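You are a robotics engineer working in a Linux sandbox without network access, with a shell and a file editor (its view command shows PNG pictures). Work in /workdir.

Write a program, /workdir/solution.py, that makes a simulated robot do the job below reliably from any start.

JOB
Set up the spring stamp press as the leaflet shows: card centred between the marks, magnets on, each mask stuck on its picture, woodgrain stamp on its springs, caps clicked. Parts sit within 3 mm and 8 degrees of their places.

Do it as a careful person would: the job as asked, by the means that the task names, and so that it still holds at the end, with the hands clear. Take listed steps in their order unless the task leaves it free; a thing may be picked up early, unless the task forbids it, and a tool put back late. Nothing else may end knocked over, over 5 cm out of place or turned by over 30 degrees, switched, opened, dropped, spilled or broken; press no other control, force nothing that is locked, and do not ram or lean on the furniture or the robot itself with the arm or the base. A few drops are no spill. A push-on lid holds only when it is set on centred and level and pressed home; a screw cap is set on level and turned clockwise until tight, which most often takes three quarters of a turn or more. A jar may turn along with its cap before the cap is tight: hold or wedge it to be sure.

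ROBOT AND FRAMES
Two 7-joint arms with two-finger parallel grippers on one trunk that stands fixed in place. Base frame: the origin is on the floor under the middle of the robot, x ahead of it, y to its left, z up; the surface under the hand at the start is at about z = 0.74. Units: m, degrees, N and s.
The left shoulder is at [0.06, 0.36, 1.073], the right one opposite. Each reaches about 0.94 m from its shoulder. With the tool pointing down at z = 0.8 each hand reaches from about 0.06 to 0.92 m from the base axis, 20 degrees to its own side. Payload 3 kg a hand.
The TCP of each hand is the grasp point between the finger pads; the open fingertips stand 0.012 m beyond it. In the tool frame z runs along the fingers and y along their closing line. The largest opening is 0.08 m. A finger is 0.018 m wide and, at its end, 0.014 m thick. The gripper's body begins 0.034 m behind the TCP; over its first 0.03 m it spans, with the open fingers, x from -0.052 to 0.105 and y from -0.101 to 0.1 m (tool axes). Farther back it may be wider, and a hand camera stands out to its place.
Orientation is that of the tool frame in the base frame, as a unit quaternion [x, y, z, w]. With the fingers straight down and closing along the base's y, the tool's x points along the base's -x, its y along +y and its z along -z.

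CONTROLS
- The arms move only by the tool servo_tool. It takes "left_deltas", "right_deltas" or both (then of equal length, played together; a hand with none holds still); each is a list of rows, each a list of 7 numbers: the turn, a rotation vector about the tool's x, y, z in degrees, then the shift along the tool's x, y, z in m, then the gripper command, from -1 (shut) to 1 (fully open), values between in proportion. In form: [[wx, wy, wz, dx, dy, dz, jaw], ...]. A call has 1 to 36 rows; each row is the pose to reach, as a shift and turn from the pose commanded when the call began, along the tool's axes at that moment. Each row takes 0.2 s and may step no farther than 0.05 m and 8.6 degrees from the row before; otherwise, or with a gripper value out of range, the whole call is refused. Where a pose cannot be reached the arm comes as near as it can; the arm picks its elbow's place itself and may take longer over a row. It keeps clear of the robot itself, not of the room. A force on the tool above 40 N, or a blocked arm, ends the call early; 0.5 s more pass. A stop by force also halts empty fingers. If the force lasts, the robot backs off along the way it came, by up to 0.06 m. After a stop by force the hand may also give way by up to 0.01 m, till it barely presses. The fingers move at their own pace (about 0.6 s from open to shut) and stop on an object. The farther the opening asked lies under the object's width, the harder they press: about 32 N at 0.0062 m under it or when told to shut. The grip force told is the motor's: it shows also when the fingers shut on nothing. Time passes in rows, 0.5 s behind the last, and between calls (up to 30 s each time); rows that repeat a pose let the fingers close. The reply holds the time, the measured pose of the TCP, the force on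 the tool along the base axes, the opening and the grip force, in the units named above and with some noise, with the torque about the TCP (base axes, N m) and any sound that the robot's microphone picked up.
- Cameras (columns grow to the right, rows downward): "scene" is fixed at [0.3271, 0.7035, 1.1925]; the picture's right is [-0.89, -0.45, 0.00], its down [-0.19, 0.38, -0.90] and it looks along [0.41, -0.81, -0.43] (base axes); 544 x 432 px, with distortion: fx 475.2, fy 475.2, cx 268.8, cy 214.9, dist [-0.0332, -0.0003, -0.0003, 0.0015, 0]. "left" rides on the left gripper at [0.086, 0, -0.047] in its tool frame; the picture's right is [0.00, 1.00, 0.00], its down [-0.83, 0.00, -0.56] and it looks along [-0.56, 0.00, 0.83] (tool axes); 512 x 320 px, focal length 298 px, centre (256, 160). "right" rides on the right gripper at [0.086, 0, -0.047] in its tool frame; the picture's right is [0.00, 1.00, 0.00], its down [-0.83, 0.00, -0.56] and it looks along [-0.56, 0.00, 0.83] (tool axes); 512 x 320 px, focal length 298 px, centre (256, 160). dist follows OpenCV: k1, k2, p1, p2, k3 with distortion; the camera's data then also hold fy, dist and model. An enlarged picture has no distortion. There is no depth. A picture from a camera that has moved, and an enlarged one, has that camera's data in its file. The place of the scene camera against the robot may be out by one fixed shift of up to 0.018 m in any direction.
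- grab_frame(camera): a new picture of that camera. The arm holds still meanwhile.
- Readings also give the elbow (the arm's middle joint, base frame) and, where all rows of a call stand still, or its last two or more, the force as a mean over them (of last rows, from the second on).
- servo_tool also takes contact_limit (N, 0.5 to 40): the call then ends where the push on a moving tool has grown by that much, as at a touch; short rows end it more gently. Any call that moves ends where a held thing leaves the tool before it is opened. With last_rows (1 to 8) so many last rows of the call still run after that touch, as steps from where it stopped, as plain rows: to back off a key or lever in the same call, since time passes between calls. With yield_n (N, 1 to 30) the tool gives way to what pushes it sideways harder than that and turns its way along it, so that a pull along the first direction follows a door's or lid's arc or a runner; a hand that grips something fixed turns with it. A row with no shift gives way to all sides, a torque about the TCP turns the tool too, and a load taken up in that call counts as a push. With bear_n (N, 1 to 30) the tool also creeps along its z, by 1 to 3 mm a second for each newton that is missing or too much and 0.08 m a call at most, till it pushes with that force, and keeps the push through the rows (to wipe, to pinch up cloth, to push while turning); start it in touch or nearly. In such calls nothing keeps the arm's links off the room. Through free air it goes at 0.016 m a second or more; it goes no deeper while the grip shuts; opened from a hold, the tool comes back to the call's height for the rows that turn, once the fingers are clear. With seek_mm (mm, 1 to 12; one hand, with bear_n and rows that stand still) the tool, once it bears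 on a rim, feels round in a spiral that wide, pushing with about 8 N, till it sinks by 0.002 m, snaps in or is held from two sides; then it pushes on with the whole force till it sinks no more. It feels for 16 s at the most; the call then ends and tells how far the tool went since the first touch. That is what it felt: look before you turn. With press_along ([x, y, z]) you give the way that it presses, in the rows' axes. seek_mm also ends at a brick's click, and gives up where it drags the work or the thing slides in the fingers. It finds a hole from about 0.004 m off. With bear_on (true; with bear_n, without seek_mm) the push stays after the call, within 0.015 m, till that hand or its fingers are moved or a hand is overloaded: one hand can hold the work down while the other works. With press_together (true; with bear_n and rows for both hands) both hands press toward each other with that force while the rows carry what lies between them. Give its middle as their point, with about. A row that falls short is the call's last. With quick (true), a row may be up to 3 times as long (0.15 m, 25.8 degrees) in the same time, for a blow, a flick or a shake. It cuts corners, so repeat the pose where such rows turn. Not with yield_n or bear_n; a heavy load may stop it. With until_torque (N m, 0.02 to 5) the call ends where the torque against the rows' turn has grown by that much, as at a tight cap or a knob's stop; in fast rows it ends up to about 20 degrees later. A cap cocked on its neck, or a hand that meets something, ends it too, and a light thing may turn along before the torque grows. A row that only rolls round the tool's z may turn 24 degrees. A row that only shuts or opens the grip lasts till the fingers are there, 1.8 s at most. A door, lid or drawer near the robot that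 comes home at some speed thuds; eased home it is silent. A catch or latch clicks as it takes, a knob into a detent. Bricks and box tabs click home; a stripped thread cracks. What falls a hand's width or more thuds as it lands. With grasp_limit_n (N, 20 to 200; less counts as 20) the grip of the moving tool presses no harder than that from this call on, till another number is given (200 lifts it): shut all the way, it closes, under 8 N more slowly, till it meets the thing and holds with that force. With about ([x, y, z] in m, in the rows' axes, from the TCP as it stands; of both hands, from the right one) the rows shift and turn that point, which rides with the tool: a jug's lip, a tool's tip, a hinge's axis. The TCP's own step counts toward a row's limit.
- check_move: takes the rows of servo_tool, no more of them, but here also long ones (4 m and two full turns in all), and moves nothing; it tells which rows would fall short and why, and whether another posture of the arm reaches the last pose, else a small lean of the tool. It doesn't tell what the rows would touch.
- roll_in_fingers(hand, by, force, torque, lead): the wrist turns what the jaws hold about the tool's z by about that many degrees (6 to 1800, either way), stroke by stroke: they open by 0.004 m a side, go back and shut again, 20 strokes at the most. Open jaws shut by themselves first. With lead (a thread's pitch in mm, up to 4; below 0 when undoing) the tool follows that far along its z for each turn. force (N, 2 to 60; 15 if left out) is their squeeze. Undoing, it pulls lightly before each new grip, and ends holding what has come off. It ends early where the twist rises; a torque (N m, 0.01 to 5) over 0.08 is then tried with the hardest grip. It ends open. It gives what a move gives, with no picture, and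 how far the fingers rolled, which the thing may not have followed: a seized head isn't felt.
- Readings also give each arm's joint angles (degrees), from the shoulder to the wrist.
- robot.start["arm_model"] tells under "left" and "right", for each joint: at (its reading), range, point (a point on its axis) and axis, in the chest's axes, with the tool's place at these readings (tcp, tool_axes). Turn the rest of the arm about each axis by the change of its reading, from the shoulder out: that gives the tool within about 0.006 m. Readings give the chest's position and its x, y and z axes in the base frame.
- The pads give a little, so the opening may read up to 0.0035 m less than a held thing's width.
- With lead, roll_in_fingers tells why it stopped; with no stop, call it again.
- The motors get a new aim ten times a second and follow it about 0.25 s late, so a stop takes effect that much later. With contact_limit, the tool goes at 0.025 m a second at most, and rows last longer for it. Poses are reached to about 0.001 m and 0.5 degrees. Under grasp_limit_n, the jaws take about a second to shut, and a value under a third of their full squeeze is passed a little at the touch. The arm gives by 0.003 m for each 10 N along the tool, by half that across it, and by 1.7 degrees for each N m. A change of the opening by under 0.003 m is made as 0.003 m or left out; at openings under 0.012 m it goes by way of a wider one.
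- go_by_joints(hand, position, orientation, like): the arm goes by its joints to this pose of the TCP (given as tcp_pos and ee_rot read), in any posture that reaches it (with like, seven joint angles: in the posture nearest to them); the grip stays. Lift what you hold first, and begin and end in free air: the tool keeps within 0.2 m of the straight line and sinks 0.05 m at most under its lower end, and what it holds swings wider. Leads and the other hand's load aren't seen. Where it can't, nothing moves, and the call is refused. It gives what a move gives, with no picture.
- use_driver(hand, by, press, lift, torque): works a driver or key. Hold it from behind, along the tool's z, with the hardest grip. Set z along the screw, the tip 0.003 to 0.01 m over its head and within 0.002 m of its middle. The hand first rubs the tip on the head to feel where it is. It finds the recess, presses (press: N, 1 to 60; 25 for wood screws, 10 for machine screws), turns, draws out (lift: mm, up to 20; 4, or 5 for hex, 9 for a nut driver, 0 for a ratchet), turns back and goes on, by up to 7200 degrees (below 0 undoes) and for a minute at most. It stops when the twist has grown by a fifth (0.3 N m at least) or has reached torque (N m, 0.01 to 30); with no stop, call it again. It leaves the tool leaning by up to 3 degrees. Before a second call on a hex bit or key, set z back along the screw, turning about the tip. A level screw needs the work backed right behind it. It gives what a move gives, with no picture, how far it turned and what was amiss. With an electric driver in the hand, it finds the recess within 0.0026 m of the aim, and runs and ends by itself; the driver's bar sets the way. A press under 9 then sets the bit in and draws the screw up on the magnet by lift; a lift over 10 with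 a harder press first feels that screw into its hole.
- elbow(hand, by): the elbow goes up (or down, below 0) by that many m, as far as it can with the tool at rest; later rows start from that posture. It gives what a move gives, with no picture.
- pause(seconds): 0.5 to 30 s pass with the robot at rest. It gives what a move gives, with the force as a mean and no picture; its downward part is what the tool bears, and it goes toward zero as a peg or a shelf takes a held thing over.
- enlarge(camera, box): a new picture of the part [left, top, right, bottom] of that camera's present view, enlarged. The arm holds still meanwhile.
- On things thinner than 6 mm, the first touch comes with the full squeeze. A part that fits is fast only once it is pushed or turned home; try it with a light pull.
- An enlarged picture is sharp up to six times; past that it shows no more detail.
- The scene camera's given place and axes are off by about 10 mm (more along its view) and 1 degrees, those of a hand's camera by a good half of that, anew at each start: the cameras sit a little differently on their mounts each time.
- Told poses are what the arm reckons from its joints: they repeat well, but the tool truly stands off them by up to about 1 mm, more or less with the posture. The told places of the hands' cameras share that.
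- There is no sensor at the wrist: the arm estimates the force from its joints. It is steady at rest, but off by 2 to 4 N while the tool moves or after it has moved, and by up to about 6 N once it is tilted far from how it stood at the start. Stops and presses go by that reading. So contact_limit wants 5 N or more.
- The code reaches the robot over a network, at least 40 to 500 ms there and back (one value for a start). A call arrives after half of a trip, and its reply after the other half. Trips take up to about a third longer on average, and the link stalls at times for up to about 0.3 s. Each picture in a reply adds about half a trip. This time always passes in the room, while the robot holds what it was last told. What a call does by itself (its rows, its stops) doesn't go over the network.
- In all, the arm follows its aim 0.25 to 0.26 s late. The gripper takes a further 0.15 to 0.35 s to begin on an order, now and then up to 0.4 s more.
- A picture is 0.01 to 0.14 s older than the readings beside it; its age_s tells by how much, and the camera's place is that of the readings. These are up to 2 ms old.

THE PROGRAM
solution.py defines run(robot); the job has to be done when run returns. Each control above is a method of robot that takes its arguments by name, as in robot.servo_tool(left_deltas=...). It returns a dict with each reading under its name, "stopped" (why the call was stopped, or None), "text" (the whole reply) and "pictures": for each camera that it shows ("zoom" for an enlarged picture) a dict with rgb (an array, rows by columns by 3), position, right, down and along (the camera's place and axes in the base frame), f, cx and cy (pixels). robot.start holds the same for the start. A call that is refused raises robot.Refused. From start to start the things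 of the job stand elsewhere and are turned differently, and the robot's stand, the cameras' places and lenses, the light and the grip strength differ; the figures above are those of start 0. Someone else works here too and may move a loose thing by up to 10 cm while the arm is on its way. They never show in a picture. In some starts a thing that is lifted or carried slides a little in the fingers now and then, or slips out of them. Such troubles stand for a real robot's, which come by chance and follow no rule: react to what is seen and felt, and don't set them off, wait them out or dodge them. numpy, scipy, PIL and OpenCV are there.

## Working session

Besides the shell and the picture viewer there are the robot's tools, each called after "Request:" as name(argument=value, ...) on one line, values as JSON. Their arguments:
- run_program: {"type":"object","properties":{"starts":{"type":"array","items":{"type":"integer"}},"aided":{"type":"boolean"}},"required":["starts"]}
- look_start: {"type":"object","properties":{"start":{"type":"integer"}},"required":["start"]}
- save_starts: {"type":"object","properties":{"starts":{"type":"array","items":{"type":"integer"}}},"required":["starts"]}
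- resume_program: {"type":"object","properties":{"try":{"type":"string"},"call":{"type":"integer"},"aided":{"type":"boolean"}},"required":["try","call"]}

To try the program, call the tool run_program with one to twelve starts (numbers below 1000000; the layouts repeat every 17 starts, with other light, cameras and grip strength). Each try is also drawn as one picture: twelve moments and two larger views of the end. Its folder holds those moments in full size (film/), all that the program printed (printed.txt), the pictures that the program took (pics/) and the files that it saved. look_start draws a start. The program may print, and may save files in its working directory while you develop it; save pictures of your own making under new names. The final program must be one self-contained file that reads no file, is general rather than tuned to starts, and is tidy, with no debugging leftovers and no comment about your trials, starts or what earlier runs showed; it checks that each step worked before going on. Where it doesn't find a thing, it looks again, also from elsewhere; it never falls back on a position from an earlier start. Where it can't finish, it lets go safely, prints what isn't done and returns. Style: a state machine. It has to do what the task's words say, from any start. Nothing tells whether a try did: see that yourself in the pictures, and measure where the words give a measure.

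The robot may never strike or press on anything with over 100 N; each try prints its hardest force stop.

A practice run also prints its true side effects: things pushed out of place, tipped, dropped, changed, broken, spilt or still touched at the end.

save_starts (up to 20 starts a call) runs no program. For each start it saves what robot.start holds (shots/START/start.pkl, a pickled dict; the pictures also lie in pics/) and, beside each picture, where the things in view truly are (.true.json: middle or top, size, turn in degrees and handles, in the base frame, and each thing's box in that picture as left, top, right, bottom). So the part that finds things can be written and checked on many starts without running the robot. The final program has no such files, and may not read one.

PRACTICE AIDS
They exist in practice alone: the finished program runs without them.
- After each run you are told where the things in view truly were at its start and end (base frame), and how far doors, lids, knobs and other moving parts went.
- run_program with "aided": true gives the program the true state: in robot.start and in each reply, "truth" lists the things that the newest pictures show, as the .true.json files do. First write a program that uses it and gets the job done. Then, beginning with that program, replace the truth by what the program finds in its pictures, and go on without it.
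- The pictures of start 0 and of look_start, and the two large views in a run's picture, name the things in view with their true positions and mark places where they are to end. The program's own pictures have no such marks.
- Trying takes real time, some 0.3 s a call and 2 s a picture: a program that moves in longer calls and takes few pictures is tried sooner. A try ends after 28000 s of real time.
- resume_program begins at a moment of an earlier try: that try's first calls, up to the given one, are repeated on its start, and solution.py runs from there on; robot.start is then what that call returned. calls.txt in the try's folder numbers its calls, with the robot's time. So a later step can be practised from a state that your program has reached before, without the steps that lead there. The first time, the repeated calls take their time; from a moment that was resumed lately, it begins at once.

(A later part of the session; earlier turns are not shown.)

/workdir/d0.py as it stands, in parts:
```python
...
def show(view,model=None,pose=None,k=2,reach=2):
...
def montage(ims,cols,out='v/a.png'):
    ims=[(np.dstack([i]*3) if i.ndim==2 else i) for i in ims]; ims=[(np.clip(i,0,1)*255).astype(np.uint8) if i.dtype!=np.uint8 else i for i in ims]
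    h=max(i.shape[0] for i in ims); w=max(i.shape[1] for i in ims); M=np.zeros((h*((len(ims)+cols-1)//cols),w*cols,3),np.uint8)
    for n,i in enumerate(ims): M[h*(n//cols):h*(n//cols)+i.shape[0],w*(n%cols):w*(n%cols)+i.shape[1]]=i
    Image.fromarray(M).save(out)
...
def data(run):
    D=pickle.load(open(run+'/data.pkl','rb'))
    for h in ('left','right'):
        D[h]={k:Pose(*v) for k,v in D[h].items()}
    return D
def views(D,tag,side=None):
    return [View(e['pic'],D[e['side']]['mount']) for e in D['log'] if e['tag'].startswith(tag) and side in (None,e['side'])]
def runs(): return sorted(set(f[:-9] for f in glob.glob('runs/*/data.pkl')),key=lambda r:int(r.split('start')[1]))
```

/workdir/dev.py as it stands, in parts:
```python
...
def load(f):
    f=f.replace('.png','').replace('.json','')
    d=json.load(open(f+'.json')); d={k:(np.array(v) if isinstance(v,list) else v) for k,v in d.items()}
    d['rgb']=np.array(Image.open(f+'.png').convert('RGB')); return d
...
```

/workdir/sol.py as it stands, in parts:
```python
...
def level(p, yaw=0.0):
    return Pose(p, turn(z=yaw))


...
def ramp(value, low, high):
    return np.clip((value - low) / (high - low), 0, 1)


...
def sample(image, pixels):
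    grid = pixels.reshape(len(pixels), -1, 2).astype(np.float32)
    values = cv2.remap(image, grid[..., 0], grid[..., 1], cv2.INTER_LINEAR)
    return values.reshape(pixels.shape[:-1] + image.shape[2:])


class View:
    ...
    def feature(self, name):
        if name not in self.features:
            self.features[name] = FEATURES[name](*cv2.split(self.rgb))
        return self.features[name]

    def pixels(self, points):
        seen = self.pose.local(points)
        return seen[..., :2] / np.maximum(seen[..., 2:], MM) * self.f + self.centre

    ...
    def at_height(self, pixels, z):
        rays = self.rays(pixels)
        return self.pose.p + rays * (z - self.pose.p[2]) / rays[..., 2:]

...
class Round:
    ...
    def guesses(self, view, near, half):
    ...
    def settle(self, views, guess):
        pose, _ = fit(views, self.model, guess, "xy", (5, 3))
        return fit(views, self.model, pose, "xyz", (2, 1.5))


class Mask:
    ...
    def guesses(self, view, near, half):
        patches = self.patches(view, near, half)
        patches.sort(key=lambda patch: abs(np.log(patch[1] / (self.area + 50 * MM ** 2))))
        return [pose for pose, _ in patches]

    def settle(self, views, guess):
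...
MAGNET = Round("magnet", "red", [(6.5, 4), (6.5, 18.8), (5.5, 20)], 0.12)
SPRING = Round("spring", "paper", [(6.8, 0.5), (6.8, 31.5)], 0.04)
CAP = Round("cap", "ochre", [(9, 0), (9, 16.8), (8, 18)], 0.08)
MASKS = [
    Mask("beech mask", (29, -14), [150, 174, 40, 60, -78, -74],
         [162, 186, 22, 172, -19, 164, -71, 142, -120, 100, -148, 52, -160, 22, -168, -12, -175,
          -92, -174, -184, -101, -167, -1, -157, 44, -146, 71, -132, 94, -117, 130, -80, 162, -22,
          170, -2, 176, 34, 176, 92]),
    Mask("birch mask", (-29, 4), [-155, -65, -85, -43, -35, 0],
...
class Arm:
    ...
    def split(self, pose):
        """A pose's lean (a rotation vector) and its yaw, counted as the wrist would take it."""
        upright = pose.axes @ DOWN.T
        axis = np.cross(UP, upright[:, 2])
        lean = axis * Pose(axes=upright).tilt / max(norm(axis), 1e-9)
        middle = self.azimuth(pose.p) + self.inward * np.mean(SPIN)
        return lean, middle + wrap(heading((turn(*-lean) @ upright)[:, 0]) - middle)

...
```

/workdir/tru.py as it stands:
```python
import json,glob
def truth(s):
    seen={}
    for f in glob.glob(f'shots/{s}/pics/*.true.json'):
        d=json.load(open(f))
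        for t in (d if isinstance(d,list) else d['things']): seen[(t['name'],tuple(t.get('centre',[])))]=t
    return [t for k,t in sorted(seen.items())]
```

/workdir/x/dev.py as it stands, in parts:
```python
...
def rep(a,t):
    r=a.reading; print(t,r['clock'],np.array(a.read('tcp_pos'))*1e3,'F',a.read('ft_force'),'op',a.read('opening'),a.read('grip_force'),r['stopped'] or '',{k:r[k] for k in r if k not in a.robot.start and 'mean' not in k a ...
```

Request:
run_program(starts=[1], aided=true)

```text
start 1: the program ran to its end; ended at 93 s after 84 calls; force stops 0; side effects: none; picture: runs/011_start1/film.png
truly, at the start (base frame, m): spring stamp press middle [0.607, -0.008, 0.773], turned -89.0 degrees; stamped card panel middle [0.517, 0.159, 0.764], turned -88.0 degrees; blue maple mask middle [0.722, 0.152, 0.756], turned -111.0 degrees; blue birch mask middle [0.727, 0.248, 0.756], turned -66.0 degrees; blue beech mask middle [0.72, 0.2, 0.756], turned -81.0 degrees; blue large acorn mask middle [0.668, 0.229, 0.756], turned -106.0 degrees; blue small acorn mask middle [0.666, 0.169, 0.756], turned -81.0 degrees; woodgrain stamp bar middle [0.669, -0.18, 0.776], turned -101.0 degrees; coil spring middle [0.702, -0.333, 0.764], turned -101.0 degrees; red knob magnet middle [0.6, -0.295, 0.758], turned 72.0 degrees; coil spring middle [0.692, -0.386, 0.764], turned -101.0 degrees; red knob magnet middle [0.584, -0.365, 0.758], turned -101.0 degrees; yellow post cap middle [0.648, -0.322, 0.757], turned -101.0 degrees; yellow post cap middle [0.638, -0.375, 0.757], turned -101.0 degrees; card rest middle [0.527, 0.159, 0.752], turned -88.0 degrees; stamp rest middle [0.669, -0.18, 0.75], turned -101.0 degrees
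truly, at the end (base frame, m): spring stamp press middle [0.607, -0.008, 0.773], turned -89.0 degrees; stamped card panel middle [0.517, 0.159, 0.764], turned -88.0 degrees; blue maple mask middle [0.722, 0.152, 0.756], turned -111.0 degrees; blue birch mask middle [0.727, 0.248, 0.756], turned -66.0 degrees; blue beech mask middle [0.72, 0.2, 0.756], turned -81.0 degrees; blue large acorn mask middle [0.668, 0.229, 0.756], turned -106.0 degrees; blue small acorn mask middle [0.666, 0.169, 0.756], turned -81.0 degrees; woodgrain stamp bar middle [0.606, -0.009, 0.8], turned -89.0 degrees; coil spring middle [0.707, -0.006, 0.768], turned -103.0 degrees; coil spring middle [0.507, -0.01, 0.768], turned -103.0 degrees; yellow post cap middle [0.707, -0.006, 0.802], turned -101.0 degrees; yellow post cap middle [0.507, -0.01, 0.802], turned -102.0 degrees; green beech leaf cut-out middle [0.675, 0.342, 0.787], turned -90.0 degrees; card rest middle [0.527, 0.159, 0.752], turned -88.0 degrees; acorn cut-out middle [0.605, 0.342, 0.769], turned -90.0 degrees; black mask tile middle [0.7, 0.197, 0.743], turned -91.0 degrees
d)': "the force on the tool changed by as much as was asked; the commanded pose now lies on the row's line, as far along as the tool got"}
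(707.0 -6.0 802.0 y-101.0 t0) (638.0 -375.0 757.0 y-101.0 t0)
down 72.2 [706.7  -6.9 810.5] F [-0.8, 0.4, 0.8] op 0.017 33.8 stopped in row 3 (right hand): the force on the tool changed by as much as was asked; the commanded pose now lies on the row's line, as far along as the tool got {'stopped in row 3 (right hand)': "the force on the tool changed by as much as was asked; the commanded pose now lies on the row's line, as far along as the tool got"}
(707.0 -6.0 802.0 y-101.0 t0) (638.0 -375.0 757.0 y-101.0 t0)
(707.0 -6.0 802.0 y-101.0 t0) (638.0 -375.0 757.0 y-101.0 t0) (606.0 -9.0 800.0 y-89.0 t0)
grip 80.9 [ 638.3 -375.5  765.1] F [1.0, 0.4, 0.4] op 0.017 33.4  {}
up 82.6 [ 638.2 -375.1  855. ] F [0.1, 1.8, -1.6] op 0.017 34.3  {}
(707.0 -6.0 802.0 y-101.0 t0) (637.0 -374.0 847.0 y-101.0 t0)
[ 0.507  -0.0097  0.756 ] (707.0 -6.0 802.0 y-101.0 t0) (506.0 -9.0 820.0 y-101.0 t0)
down 88.2 [507.5 -10.6 810.3] F [1.4, 0.1, -1.6] op 0.017 33.9 stopped in row 6 (right hand): the force on the tool changed by as much as was asked; the commanded pose now lies on the row's line, as far along as the tool got {'heard': 'snap', 'stopped in row 6 (right hand)': "the force on the tool changed by as much as was asked; the commanded pose now lies on the row's line, as far along as the tool got"}
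(707.0 -6.0 802.0 y-101.0 t0) (507.0 -10.0 803.0 y-102.0 t0)
down 89.5 [507.5 -10.6 810.3] F [0.5, -0.4, 0.9] op 0.017 34.0 stopped in row 3 (right hand): the force on the tool changed by as much as was asked; the commanded pose now lies on the row's line, as far along as the tool got {'stopped in row 3 (right hand)': "the force on the tool changed by as much as was asked; the commanded pose now lies on the row's line, as far along as the tool got"}
(707.0 -6.0 802.0 y-101.0 t0) (507.0 -10.0 802.0 y-102.0 t0)
down 90.8 [507.5 -10.7 810.3] F [0.7, 0.1, 1.5] op 0.017 34.4 stopped in row 3 (right hand): the force on the tool changed by as much as was asked; the commanded pose now lies on the row's line, as far along as the tool got {'stopped in row 3 (right hand)': "the force on the tool changed by as much as was asked; the commanded pose now lies on the row's line, as far along as the tool got"}
(707.0 -6.0 802.0 y-101.0 t0) (507.0 -10.0 802.0 y-103.0 t0)
(707.0 -6.0 802.0 y-101.0 t0) (507.0 -10.0 802.0 y-102.0 t0) (606.0 -9.0 800.0 y-89.0 t0)
```

```bash
cd /workdir; sed -i "s/r\['stopped'\] or '',{k:r\[k\] for k in r if k not in a.robot.start and 'mean' not in k and 'allow' not in k})/(r['stopped'] or '')[:70],r.get('heard',''))/" x/dev.py; cut -c1-130 runs/011_start1/printed.txt | head -42; ls runs/011_start1/pics | grep png | wc -l; python3 - <<'P'
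from d0 import *
D=pickle.load(open('runs/011_start1/data.pkl','rb'))
L=[e['pic']['rgb'] for e in D['log']]
print(len(L))
montage([L[i] for i in (1,2,3,4,9,10,11,12,13,14,15,18)],3)
P
```

```text
{'name': 'spring stamp press', 'centre': [0.607, -0.008, 0.773], 'size': [0.17, 0.236, 0.066], 'yaw': -89.0, 'tilt': 0, 'foot_top_
grip 11.1 [ 701.9 -333.8  773.8] F [0.2, 0.6, -0.4] op 0.0134 20.3  {}
up 12.9 [ 701.7 -332.5  864.6] F [0.7, 1.3, -1.2] op 0.0134 20.3  {}
(702.0 -332.0 855.0 y-102.0 t0) (692.0 -386.0 764.0 y-101.0 t0)
[ 0.707  -0.0063  0.756 ] (708.0 -5.0 827.0 y-102.0 t0) (692.0 -386.0 764.0 y-101.0 t0)
down 21.0 [707.2  -6.3 777.6] F [0.3, 0.2, 1.1] op 0.0134 20.2 stopped in row 14 (right hand): the force on the tool changed by as
(707.0 -6.0 768.0 y-103.0 t0) (692.0 -386.0 764.0 y-101.0 t0)
(707.0 -6.0 768.0 y-103.0 t0) (692.0 -386.0 764.0 y-101.0 t0)
grip 29.9 [ 692.1 -385.7  773.8] F [0.2, 1.2, 0.0] op 0.0134 20.1  {}
up 31.7 [ 692.5 -386.1  863.9] F [0.5, 0.5, 0.2] op 0.0134 20.0  {}
(707.0 -6.0 768.0 y-103.0 t0) (692.0 -385.0 854.0 y-102.0 t0)
[ 0.507  -0.0097  0.756 ] (707.0 -6.0 768.0 y-103.0 t0) (506.0 -8.0 827.0 y-102.0 t1)
down 39.4 [507.  -10.1 789.7] F [3.0, -0.9, -1.1] op 0.0134 19.9 stopped in row 11 (right hand): the force on the tool changed by 
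(707.0 -6.0 768.0 y-103.0 t0) (506.0 -10.0 780.0 y-103.0 t0)
(707.0 -6.0 768.0 y-103.0 t0) (506.0 -10.0 768.0 y-103.0 t0)
grip 47.0 [ 668.8 -180.   786.3] F [1.1, 0.2, 0.2] op 0.0291 34.1  {}
up 48.8 [ 669.1 -180.1  867.1] F [0.6, 0.4, -3.5] op 0.0291 33.5  {}
(670.0 -179.0 856.0 y-101.0 t0)
(608.0 -7.0 830.0 y-89.0 t0)
down 54.0 [607.2  -7.9 828.1] F [0.3, 0.0, -1.4] op 0.0291 34.3 stopped in row 4 (right hand): the force on the tool changed by as
(608.0 -7.0 818.0 y-89.0 t0)
(606.0 -9.0 800.0 y-89.0 t0) (607.0 -8.0 773.0 y-89.0 t0)
grip 61.6 [ 647.7 -321.9  765. ] F [1.3, 0.0, 0.0] op 0.017 34.2  {}
up 63.3 [ 648.  -321.6  855.1] F [1.4, 0.2, -1.3] op 0.017 34.0  {}
(648.0 -321.0 847.0 y-101.0 t0) (638.0 -375.0 757.0 y-101.0 t0)
[ 0.707  -0.0063  0.756 ] (707.0 -5.0 820.0 y-100.0 t0) (638.0 -375.0 757.0 y-101.0 t0)
down 69.5 [707.   -6.7 811.5] F [0.6, -0.2, 1.9] op 0.017 33.7 stopped in row 6 (right hand): the force on the tool changed by as 
(707.0 -6.0 804.0 y-100.0 t0) (638.0 -375.0 757.0 y-101.0 t0)
down 70.9 [706.7  -6.8 810.5] F [-1.4, 0.5, 0.2] op 0.017 34.1 stopped in row 3 (right hand): the force on the tool changed by as 
(707.0 -6.0 802.0 y-101.0 t0) (638.0 -375.0 757.0 y-101.0 t0)
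down 72.2 [706.7  -6.9 810.5] F [-0.8, 0.4, 0.8] op 0.017 33.8 stopped in row 3 (right hand): the force on the tool changed by as 
(707.0 -6.0 802.0 y-101.0 t0) (638.0 -375.0 757.0 y-101.0 t0)
(707.0 -6.0 802.0 y-101.0 t0) (638.0 -375.0 757.0 y-101.0 t0) (606.0 -9.0 800.0 y-89.0 t0)
grip 80.9 [ 638.3 -375.5  765.1] F [1.0, 0.4, 0.4] op 0.017 33.4  {}
up 82.6 [ 638.2 -375.1  855. ] F [0.1, 1.8, -1.6] op 0.017 34.3  {}
(707.0 -6.0 802.0 y-101.0 t0) (637.0 -374.0 847.0 y-101.0 t0)
[ 0.507  -0.0097  0.756 ] (707.0 -6.0 802.0 y-101.0 t0) (506.0 -9.0 820.0 y-101.0 t0)
down 88.2 [507.5 -10.6 810.3] F [1.4, 0.1, -1.6] op 0.017 33.9 stopped in row 6 (right hand): the force on the tool changed by as 
(707.0 -6.0 802.0 y-101.0 t0) (507.0 -10.0 803.0 y-102.0 t0)
down 89.5 [507.5 -10.6 810.3] F [0.5, -0.4, 0.9] op 0.017 34.0 stopped in row 3 (right hand): the force on the tool changed by as 
(707.0 -6.0 802.0 y-101.0 t0) (507.0 -10.0 802.0 y-102.0 t0)
down 90.8 [507.5 -10.7 810.3] F [0.7, 0.1, 1.5] op 0.017 34.4 stopped in row 3 (right hand): the force on the tool changed by as m
28
25
```

View /workdir/v/a.png

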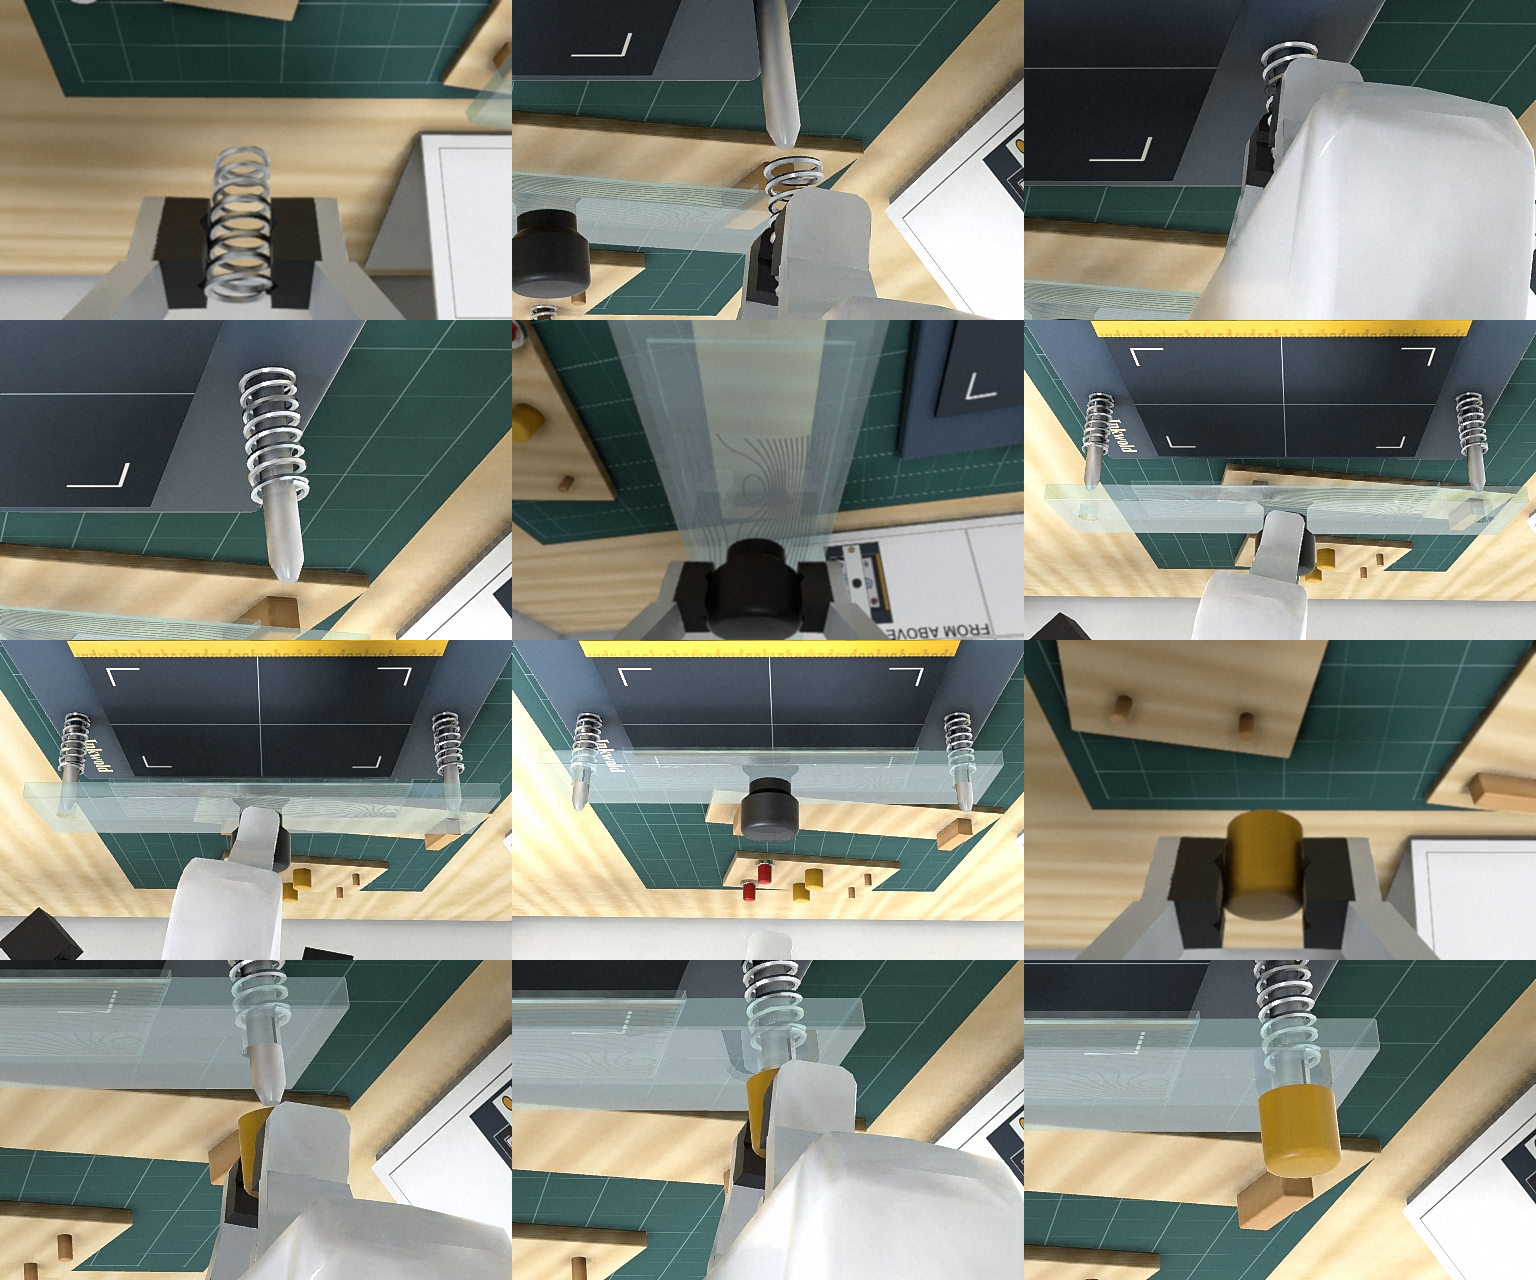

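```bash
cd /workdir; grep -o "down [0-9.]* \[[^]]*\]\|'heard': '[a-z ]*'" runs/011_start1/printed.txt | tr '\n' ' '
ls runs/004_start6/pics/*.png | head -30
```

```text
down 21.0 [707.2  -6.3 777.6] down 39.4 [507.  -10.1 789.7] down 54.0 [607.2  -7.9 828.1] down 69.5 [707.   -6.7 811.5] down 70.9 [706.7  -6.8 810.5] 'heard': 'snap' down 72.2 [706.7  -6.9 810.5] down 88.2 [507.5 -10.6 810.3] 'heard': 'snap' down 89.5 [507.5 -10.6 810.3] down 90.8 [507.5 -10.7 810.3] runs/004_start6/pics/000_left.png
runs/004_start6/pics/000_right.png
runs/004_start6/pics/000_scene.png
runs/004_start6/pics/002_zoom.png
runs/004_start6/pics/003_zoom.png
runs/004_start6/pics/004_zoom.png
runs/004_start6/pics/005_zoom.png
runs/004_start6/pics/006_zoom.png
runs/004_start6/pics/007_zoom.png
runs/004_start6/pics/008_zoom.png
runs/004_start6/pics/009_zoom.png
runs/004_start6/pics/010_zoom.png
runs/004_start6/pics/011_zoom.png
```

```bash
cd /workdir; python3 - <<'P'
from d0 import *
montage([np.array(Image.open(f'runs/004_start6/pics/{i:03d}_zoom.png').convert('RGB'))[::-1,::-1] for i in range(3,12)],3)
P
```

```text
(no output)
```

View /workdir/v/a.png

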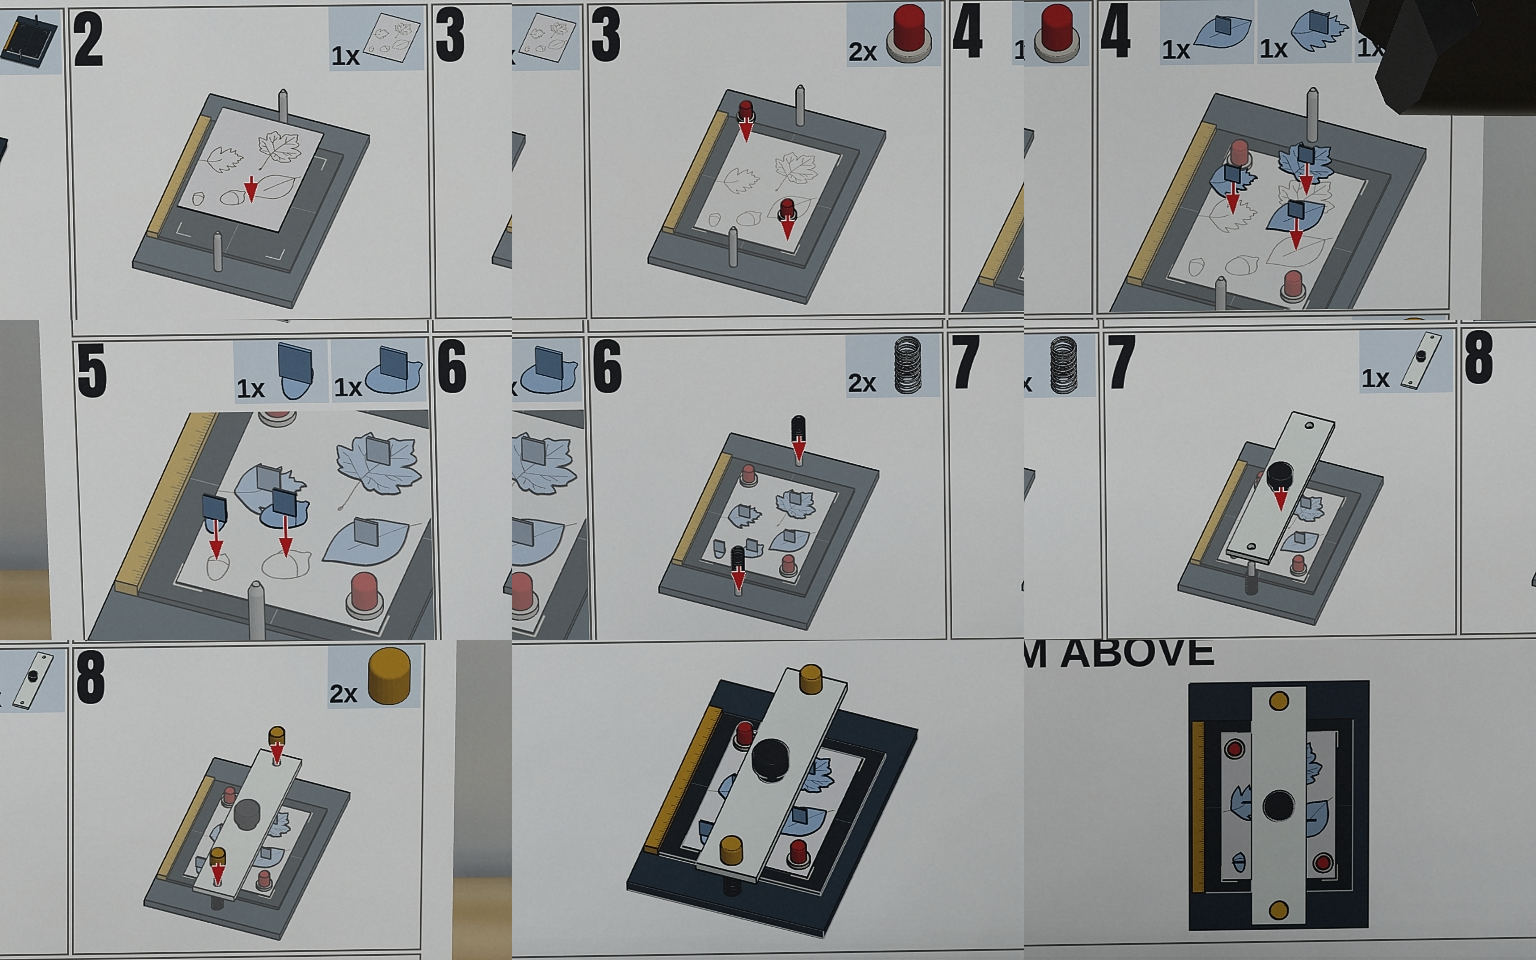

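```bash
cd /workdir; cat > t6.py <<'P'
from d0 import *
ims=[]
for r in runs():
  D=data(r); s=r[9:]+' '; v=views(D,'parts')[0]; im=(v.rgb*255).astype(np.uint8).copy()
  for part,n,tag in ((MAGNET,'red knob magnet','magnet'),(SPRING,'coil spring','coil'),(CAP,'yellow post cap','post cap')):
    T=[np.array(t['centre']) for t in D['truth'][n]]
    c=v.at_height(v.centre,.748); G=part.guesses(v,level(c),.2); s+='| '
    for g in G:
        p,sh=part.settle([v],g); e=min(norm(p.p[:2]-t[:2]) for t in T)*1e3
        s+=('%.1f/%.2f '%(e,sh) if e<8 else '(%.2f) '%sh)
    Z=views(D,'close:'+tag); p,sh=part.settle(Z,level([*T[0][:2]+.002,.748])); s+='>> %.1f %.1f z%.1f %.2f '%(*(p.p[:2]-T[0][:2])*1e3,p.p[2]*1e3,sh)
    if part is SPRING and len(ims)<9: ims.append(show(Z[0],part.model,p,1))
  print(s)
montage(ims,3)
P
python3 t6.py
```

```text
start0 | 1.1/0.81 2.0/0.75 >> -0.5 0.1 z747.4 0.88 | (0.62) (0.27) (0.40) (0.27) (0.46) (0.38) (0.38) (0.33) >> -0.4 -0.5 z748.4 0.99 | (0.41) (0.19) (0.26) (0.22) (0.32) 1.5/0.91 1.7/0.94 (0.00) >> -0.2 -0.4 z747.2 0.97 
start1 | 0.8/0.78 1.0/0.88 >> 0.0 -0.8 z748.6 0.84 | (0.47) (0.40) (0.21) (0.23) (0.22) (0.12) 3.9/0.82 (0.45) >> -0.0 -0.1 z748.9 0.93 | (0.59) (0.19) (0.26) 3.8/0.97 5.8/0.88 (0.31) (0.31) (0.26) >> -0.0 -0.3 z747.9 0.98 Traceback (most recent call last):
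  File "/workdir/t6.py", line 4, in <module>
    D=data(r); s=r[9:]+' '; v=views(D,'parts')[0]; im=(v.rgb*255).astype(np.uint8).copy()
  File "/workdir/d0.py", line 26, in data
    D[h]={k:Pose(*v) for k,v in D[h].items()}
                                ~^^^
KeyError: 'left'
```

View /workdir/v/a.png

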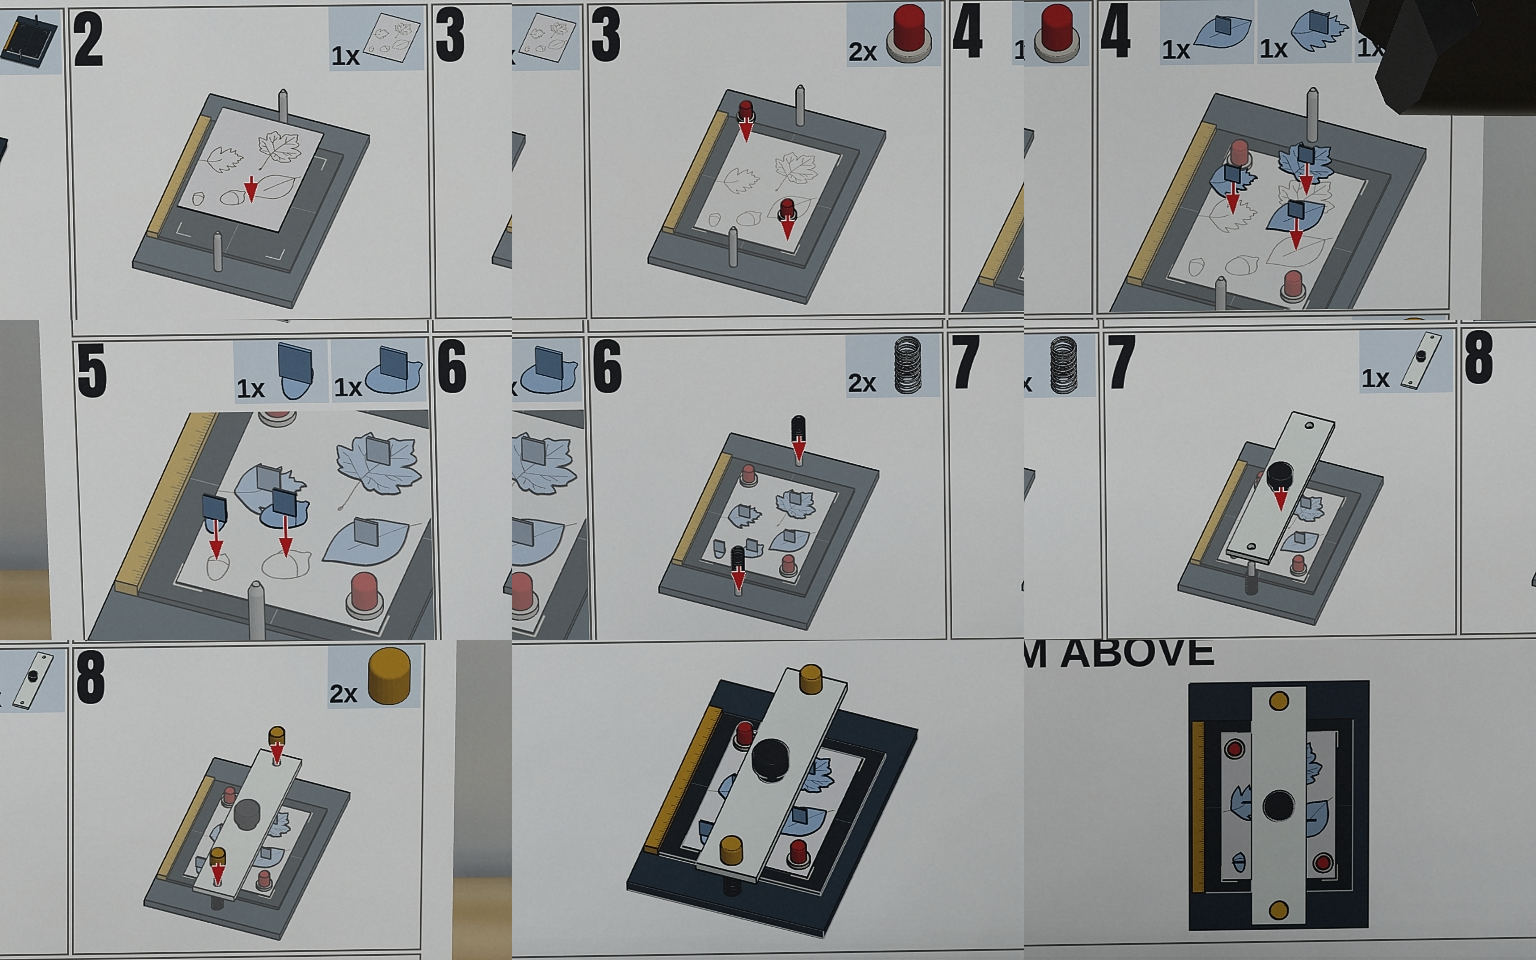

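```bash
cd /workdir; sed -i "s#glob.glob('runs/\*/data.pkl')#glob.glob('runs/009*/data.pkl')+glob.glob('runs/010*/data.pkl')#" d0.py; python3 - <<'P'
from d0 import *
ims=[]
for r in runs()[:6]:
  D=data(r); v=views(D,'parts')[0]; Z=views(D,'close:coil'); T=np.array(D['truth']['coil spring'][0]['centre'])
  p,sh=SPRING.settle(Z,level([*T[:2]+.002,.748])); print(r,(p.p-T)*1e3,sh)
  ims+=[v.rgb]
  if len(ims)in(2,4,6): pass
for r in runs()[:3]:
  D=data(r); Z=views(D,'close:coil'); T=np.array(D['truth']['coil spring'][0]['centre']); p,sh=SPRING.settle(Z,level([*T[:2]+.002,.748])); ims.append(show(Z[0],SPRING.model,p,1))
montage(ims,3)
P
```

```text
runs/010_start0 [ -0.3514  -0.4869 -15.6471] 0.9875
runs/010_start1 [ -0.0423  -0.0503 -15.1452] 0.925
runs/010_start2 [  0.2648  -0.469  -16.7522] 0.95
runs/009_start4 [ -0.2538   0.1948 -17.3087] 0.95
runs/010_start6 [ -0.7422  -0.3807 -17.4637] 0.9
runs/010_start7 [ -0.1334   1.6765 -15.4429] 0.925
```

View /workdir/v/a.png

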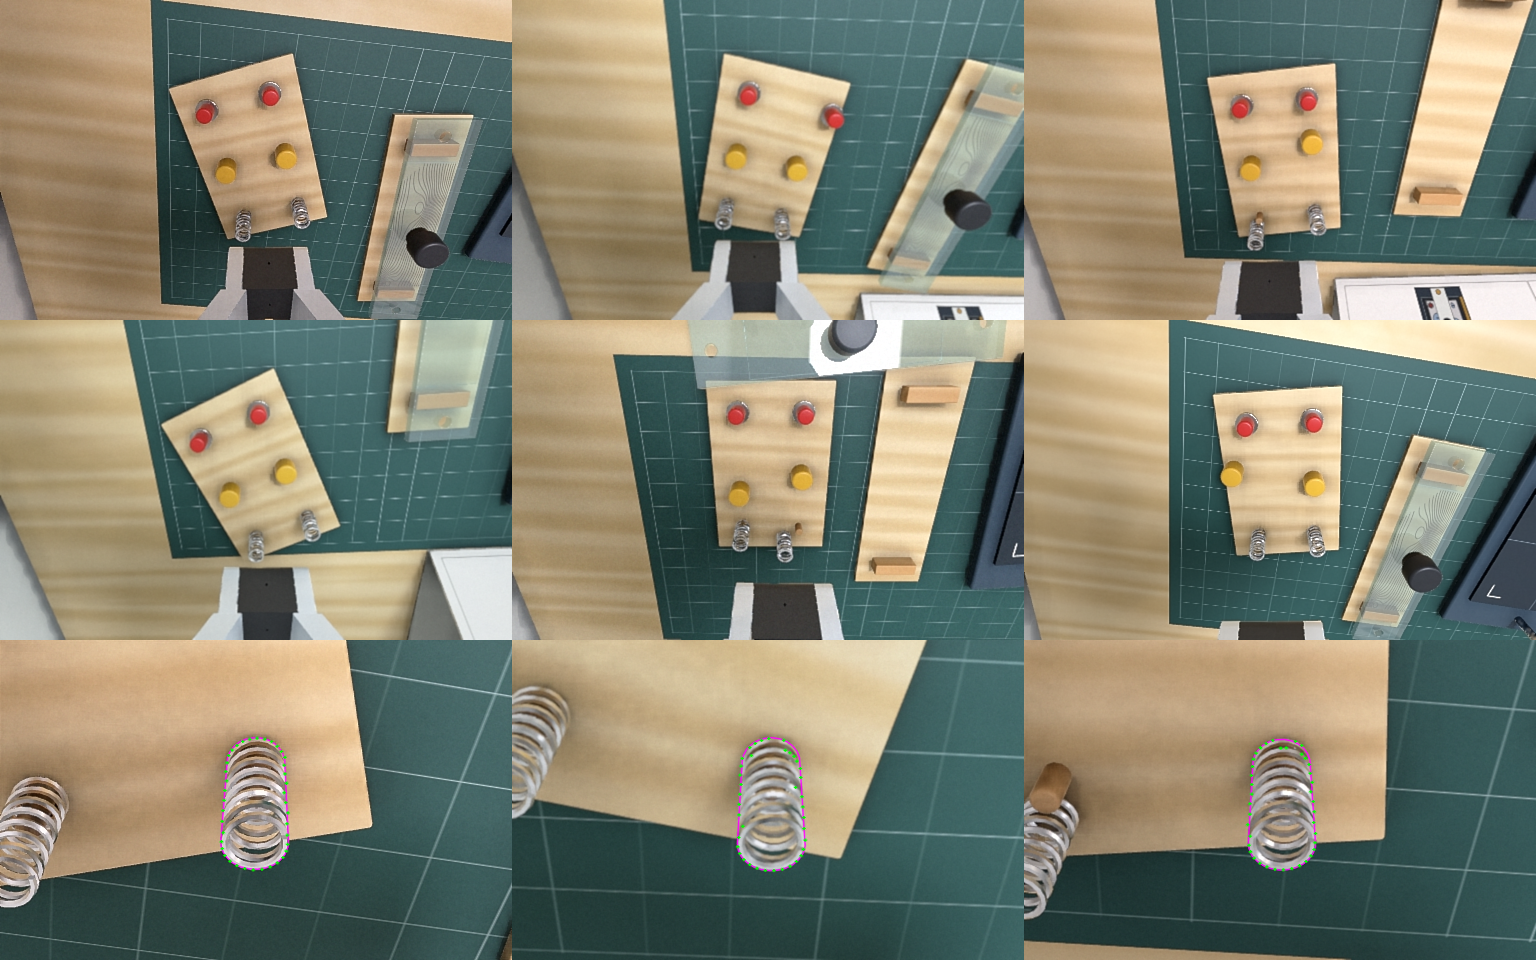

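```bash
cd /workdir; python3 - <<'P'
from d0 import *
ims=[]
def steel(r,g,b):
    hi=np.maximum(np.maximum(r,g),b); lo=np.minimum(np.minimum(r,g),b)
    rough=cv2.morphologyEx(np.log(lo+.1),cv2.MORPH_GRADIENT,np.ones((3,3),np.uint8))
    return ramp((lo+.02)/(hi+.02),.65,.85)*ramp(rough,.05,.3)
R=runs()
for r in (R[0],R[3],R[4],R[8]):
  D=data(r); v=views(D,'parts')[0]; c=cv2.split(v.rgb)
  ims+=[v.rgb,np.dstack([ramp(v.feature('red'),.2,.45),v.feature('yellow'),v.feature('ochre')*0]),steel(*c)]
montage(ims,3)
P
```

```text
(no output)
```

View /workdir/v/a.png

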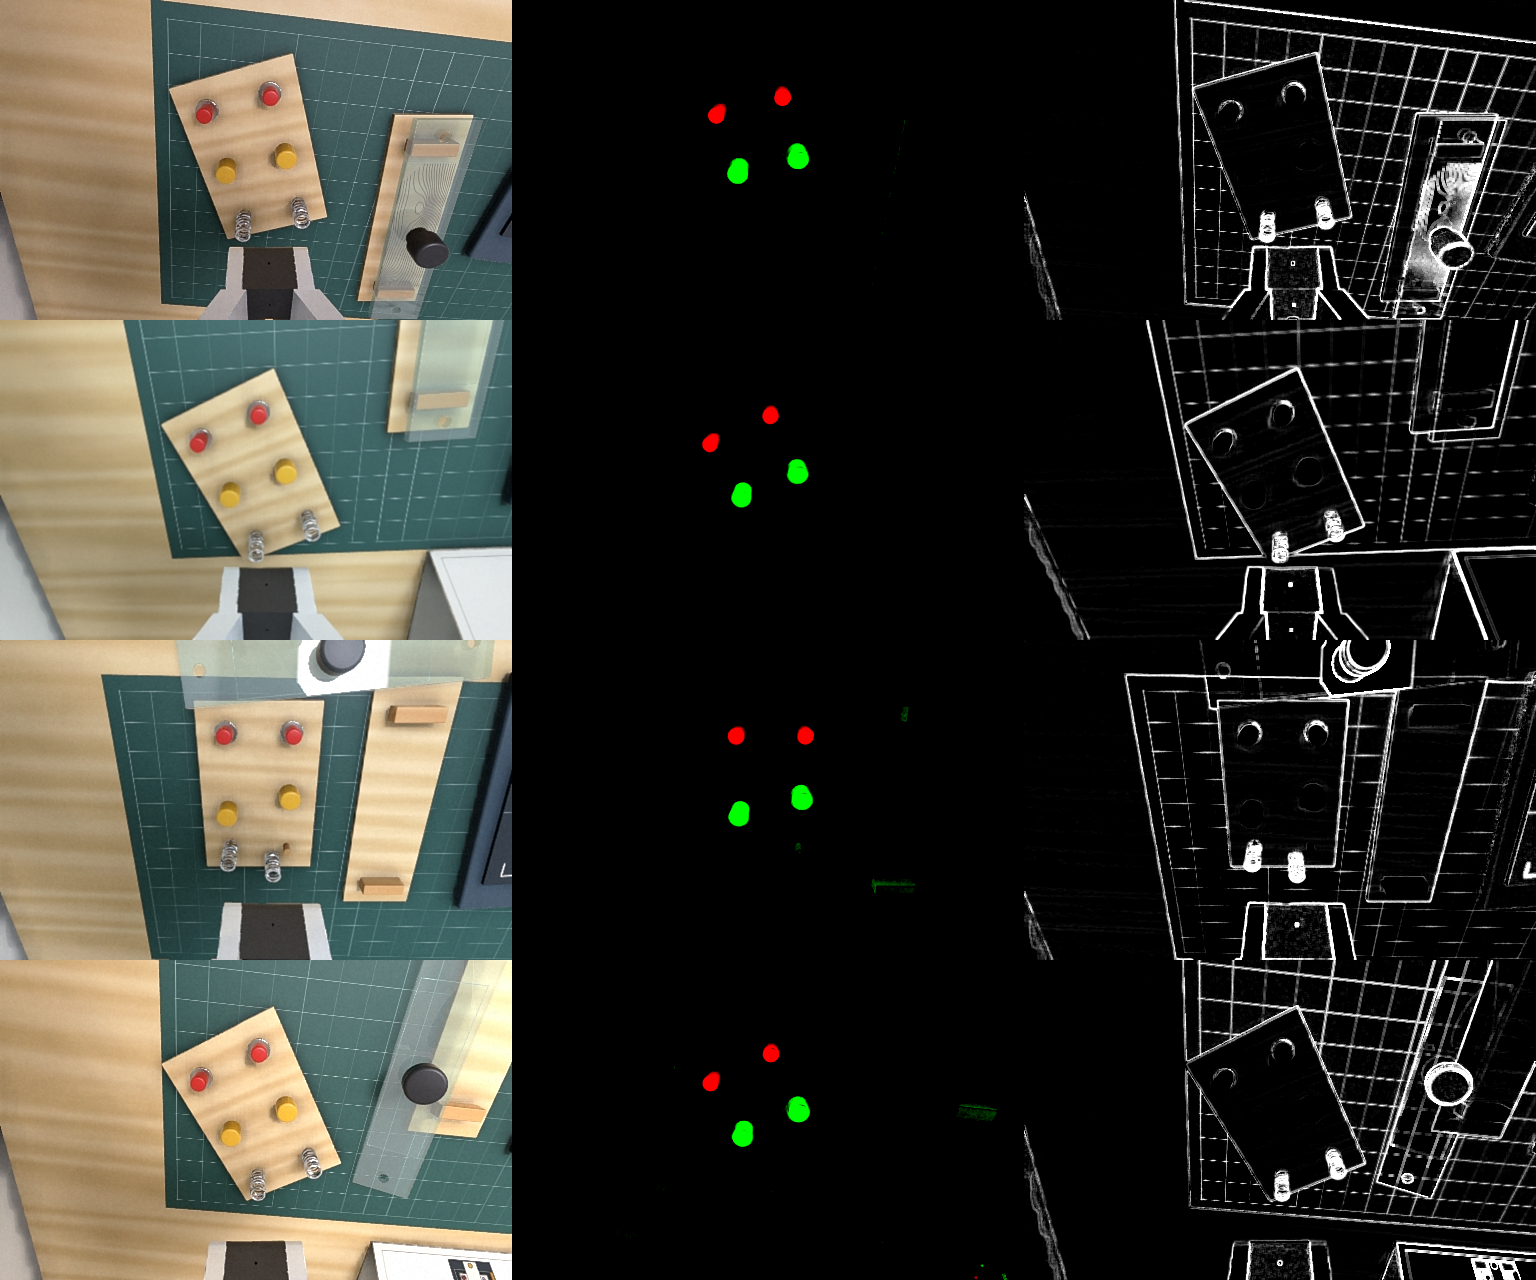

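```bash
cd /workdir; python3 - <<'P'
from d0 import *
ims=[]
for r in runs():
  D=data(r); v=views(D,'masks')[0]; s=r[9:]
  for m in (MASKS[0],MASKS[3]):
    t=D['truth']['blue '+m.name][0]; p=level([*t['centre'][:2],.7476],t['yaw'])
    for pts in (m.outline*.75,m.outline*1.25): s+=' '+str(np.median(sample(v.rgb,v.pixels(p(pts))[:,None])[:,0],0).round(2))
  print(s)
  if len(ims)<3: ims.append(v.rgb)
R=runs()
for r in (R[2],R[4],R[7],R[8],R[11],R[0]):
  D=data(r); V=views(D,'bar'); ims.append(V[0 if r!=R[0] else 2].rgb)
montage(ims,3)
P
```

```text
start0 [0.46 0.57 0.71] [0.27 0.3  0.31] [0.44 0.54 0.65] [0.27 0.29 0.34]
start1 [0.67 0.8  0.94] [0.35 0.37 0.38] [0.57 0.68 0.84] [0.31 0.34 0.37]
start2 [0.53 0.64 0.82] [0.27 0.28 0.32] [0.43 0.53 0.68] [0.22 0.24 0.28]
start4 [0.67 0.81 0.96] [0.34 0.36 0.39] [0.58 0.67 0.8 ] [0.3  0.34 0.38]
start6 [0.59 0.72 0.85] [0.29 0.31 0.33] [0.62 0.74 0.87] [0.25 0.28 0.31]
start7 [0.61 0.77 0.93] [0.33 0.37 0.4 ] [0.53 0.65 0.82] [0.27 0.3  0.35]
start8 [0.64 0.76 0.94] [0.36 0.38 0.41] [0.56 0.67 0.85] [0.27 0.29 0.33]
start9 [0.49 0.59 0.7 ] [0.27 0.29 0.3 ] [0.48 0.56 0.67] [0.26 0.28 0.31]
start10 [0.52 0.64 0.76] [0.28 0.3  0.31] [0.41 0.5  0.59] [0.22 0.25 0.29]
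start12 [0.63 0.74 0.89] [0.35 0.35 0.37] [0.58 0.68 0.82] [0.29 0.3  0.33]
start13 [0.51 0.59 0.67] [0.27 0.27 0.26] [0.42 0.51 0.59] [0.28 0.3  0.31]
start14 [0.63 0.75 0.9 ] [0.34 0.36 0.36] [0.55 0.66 0.79] [0.27 0.29 0.31]
start15 [0.66 0.78 0.91] [0.36 0.37 0.38] [0.7  0.83 0.97] [0.29 0.32 0.35]
```

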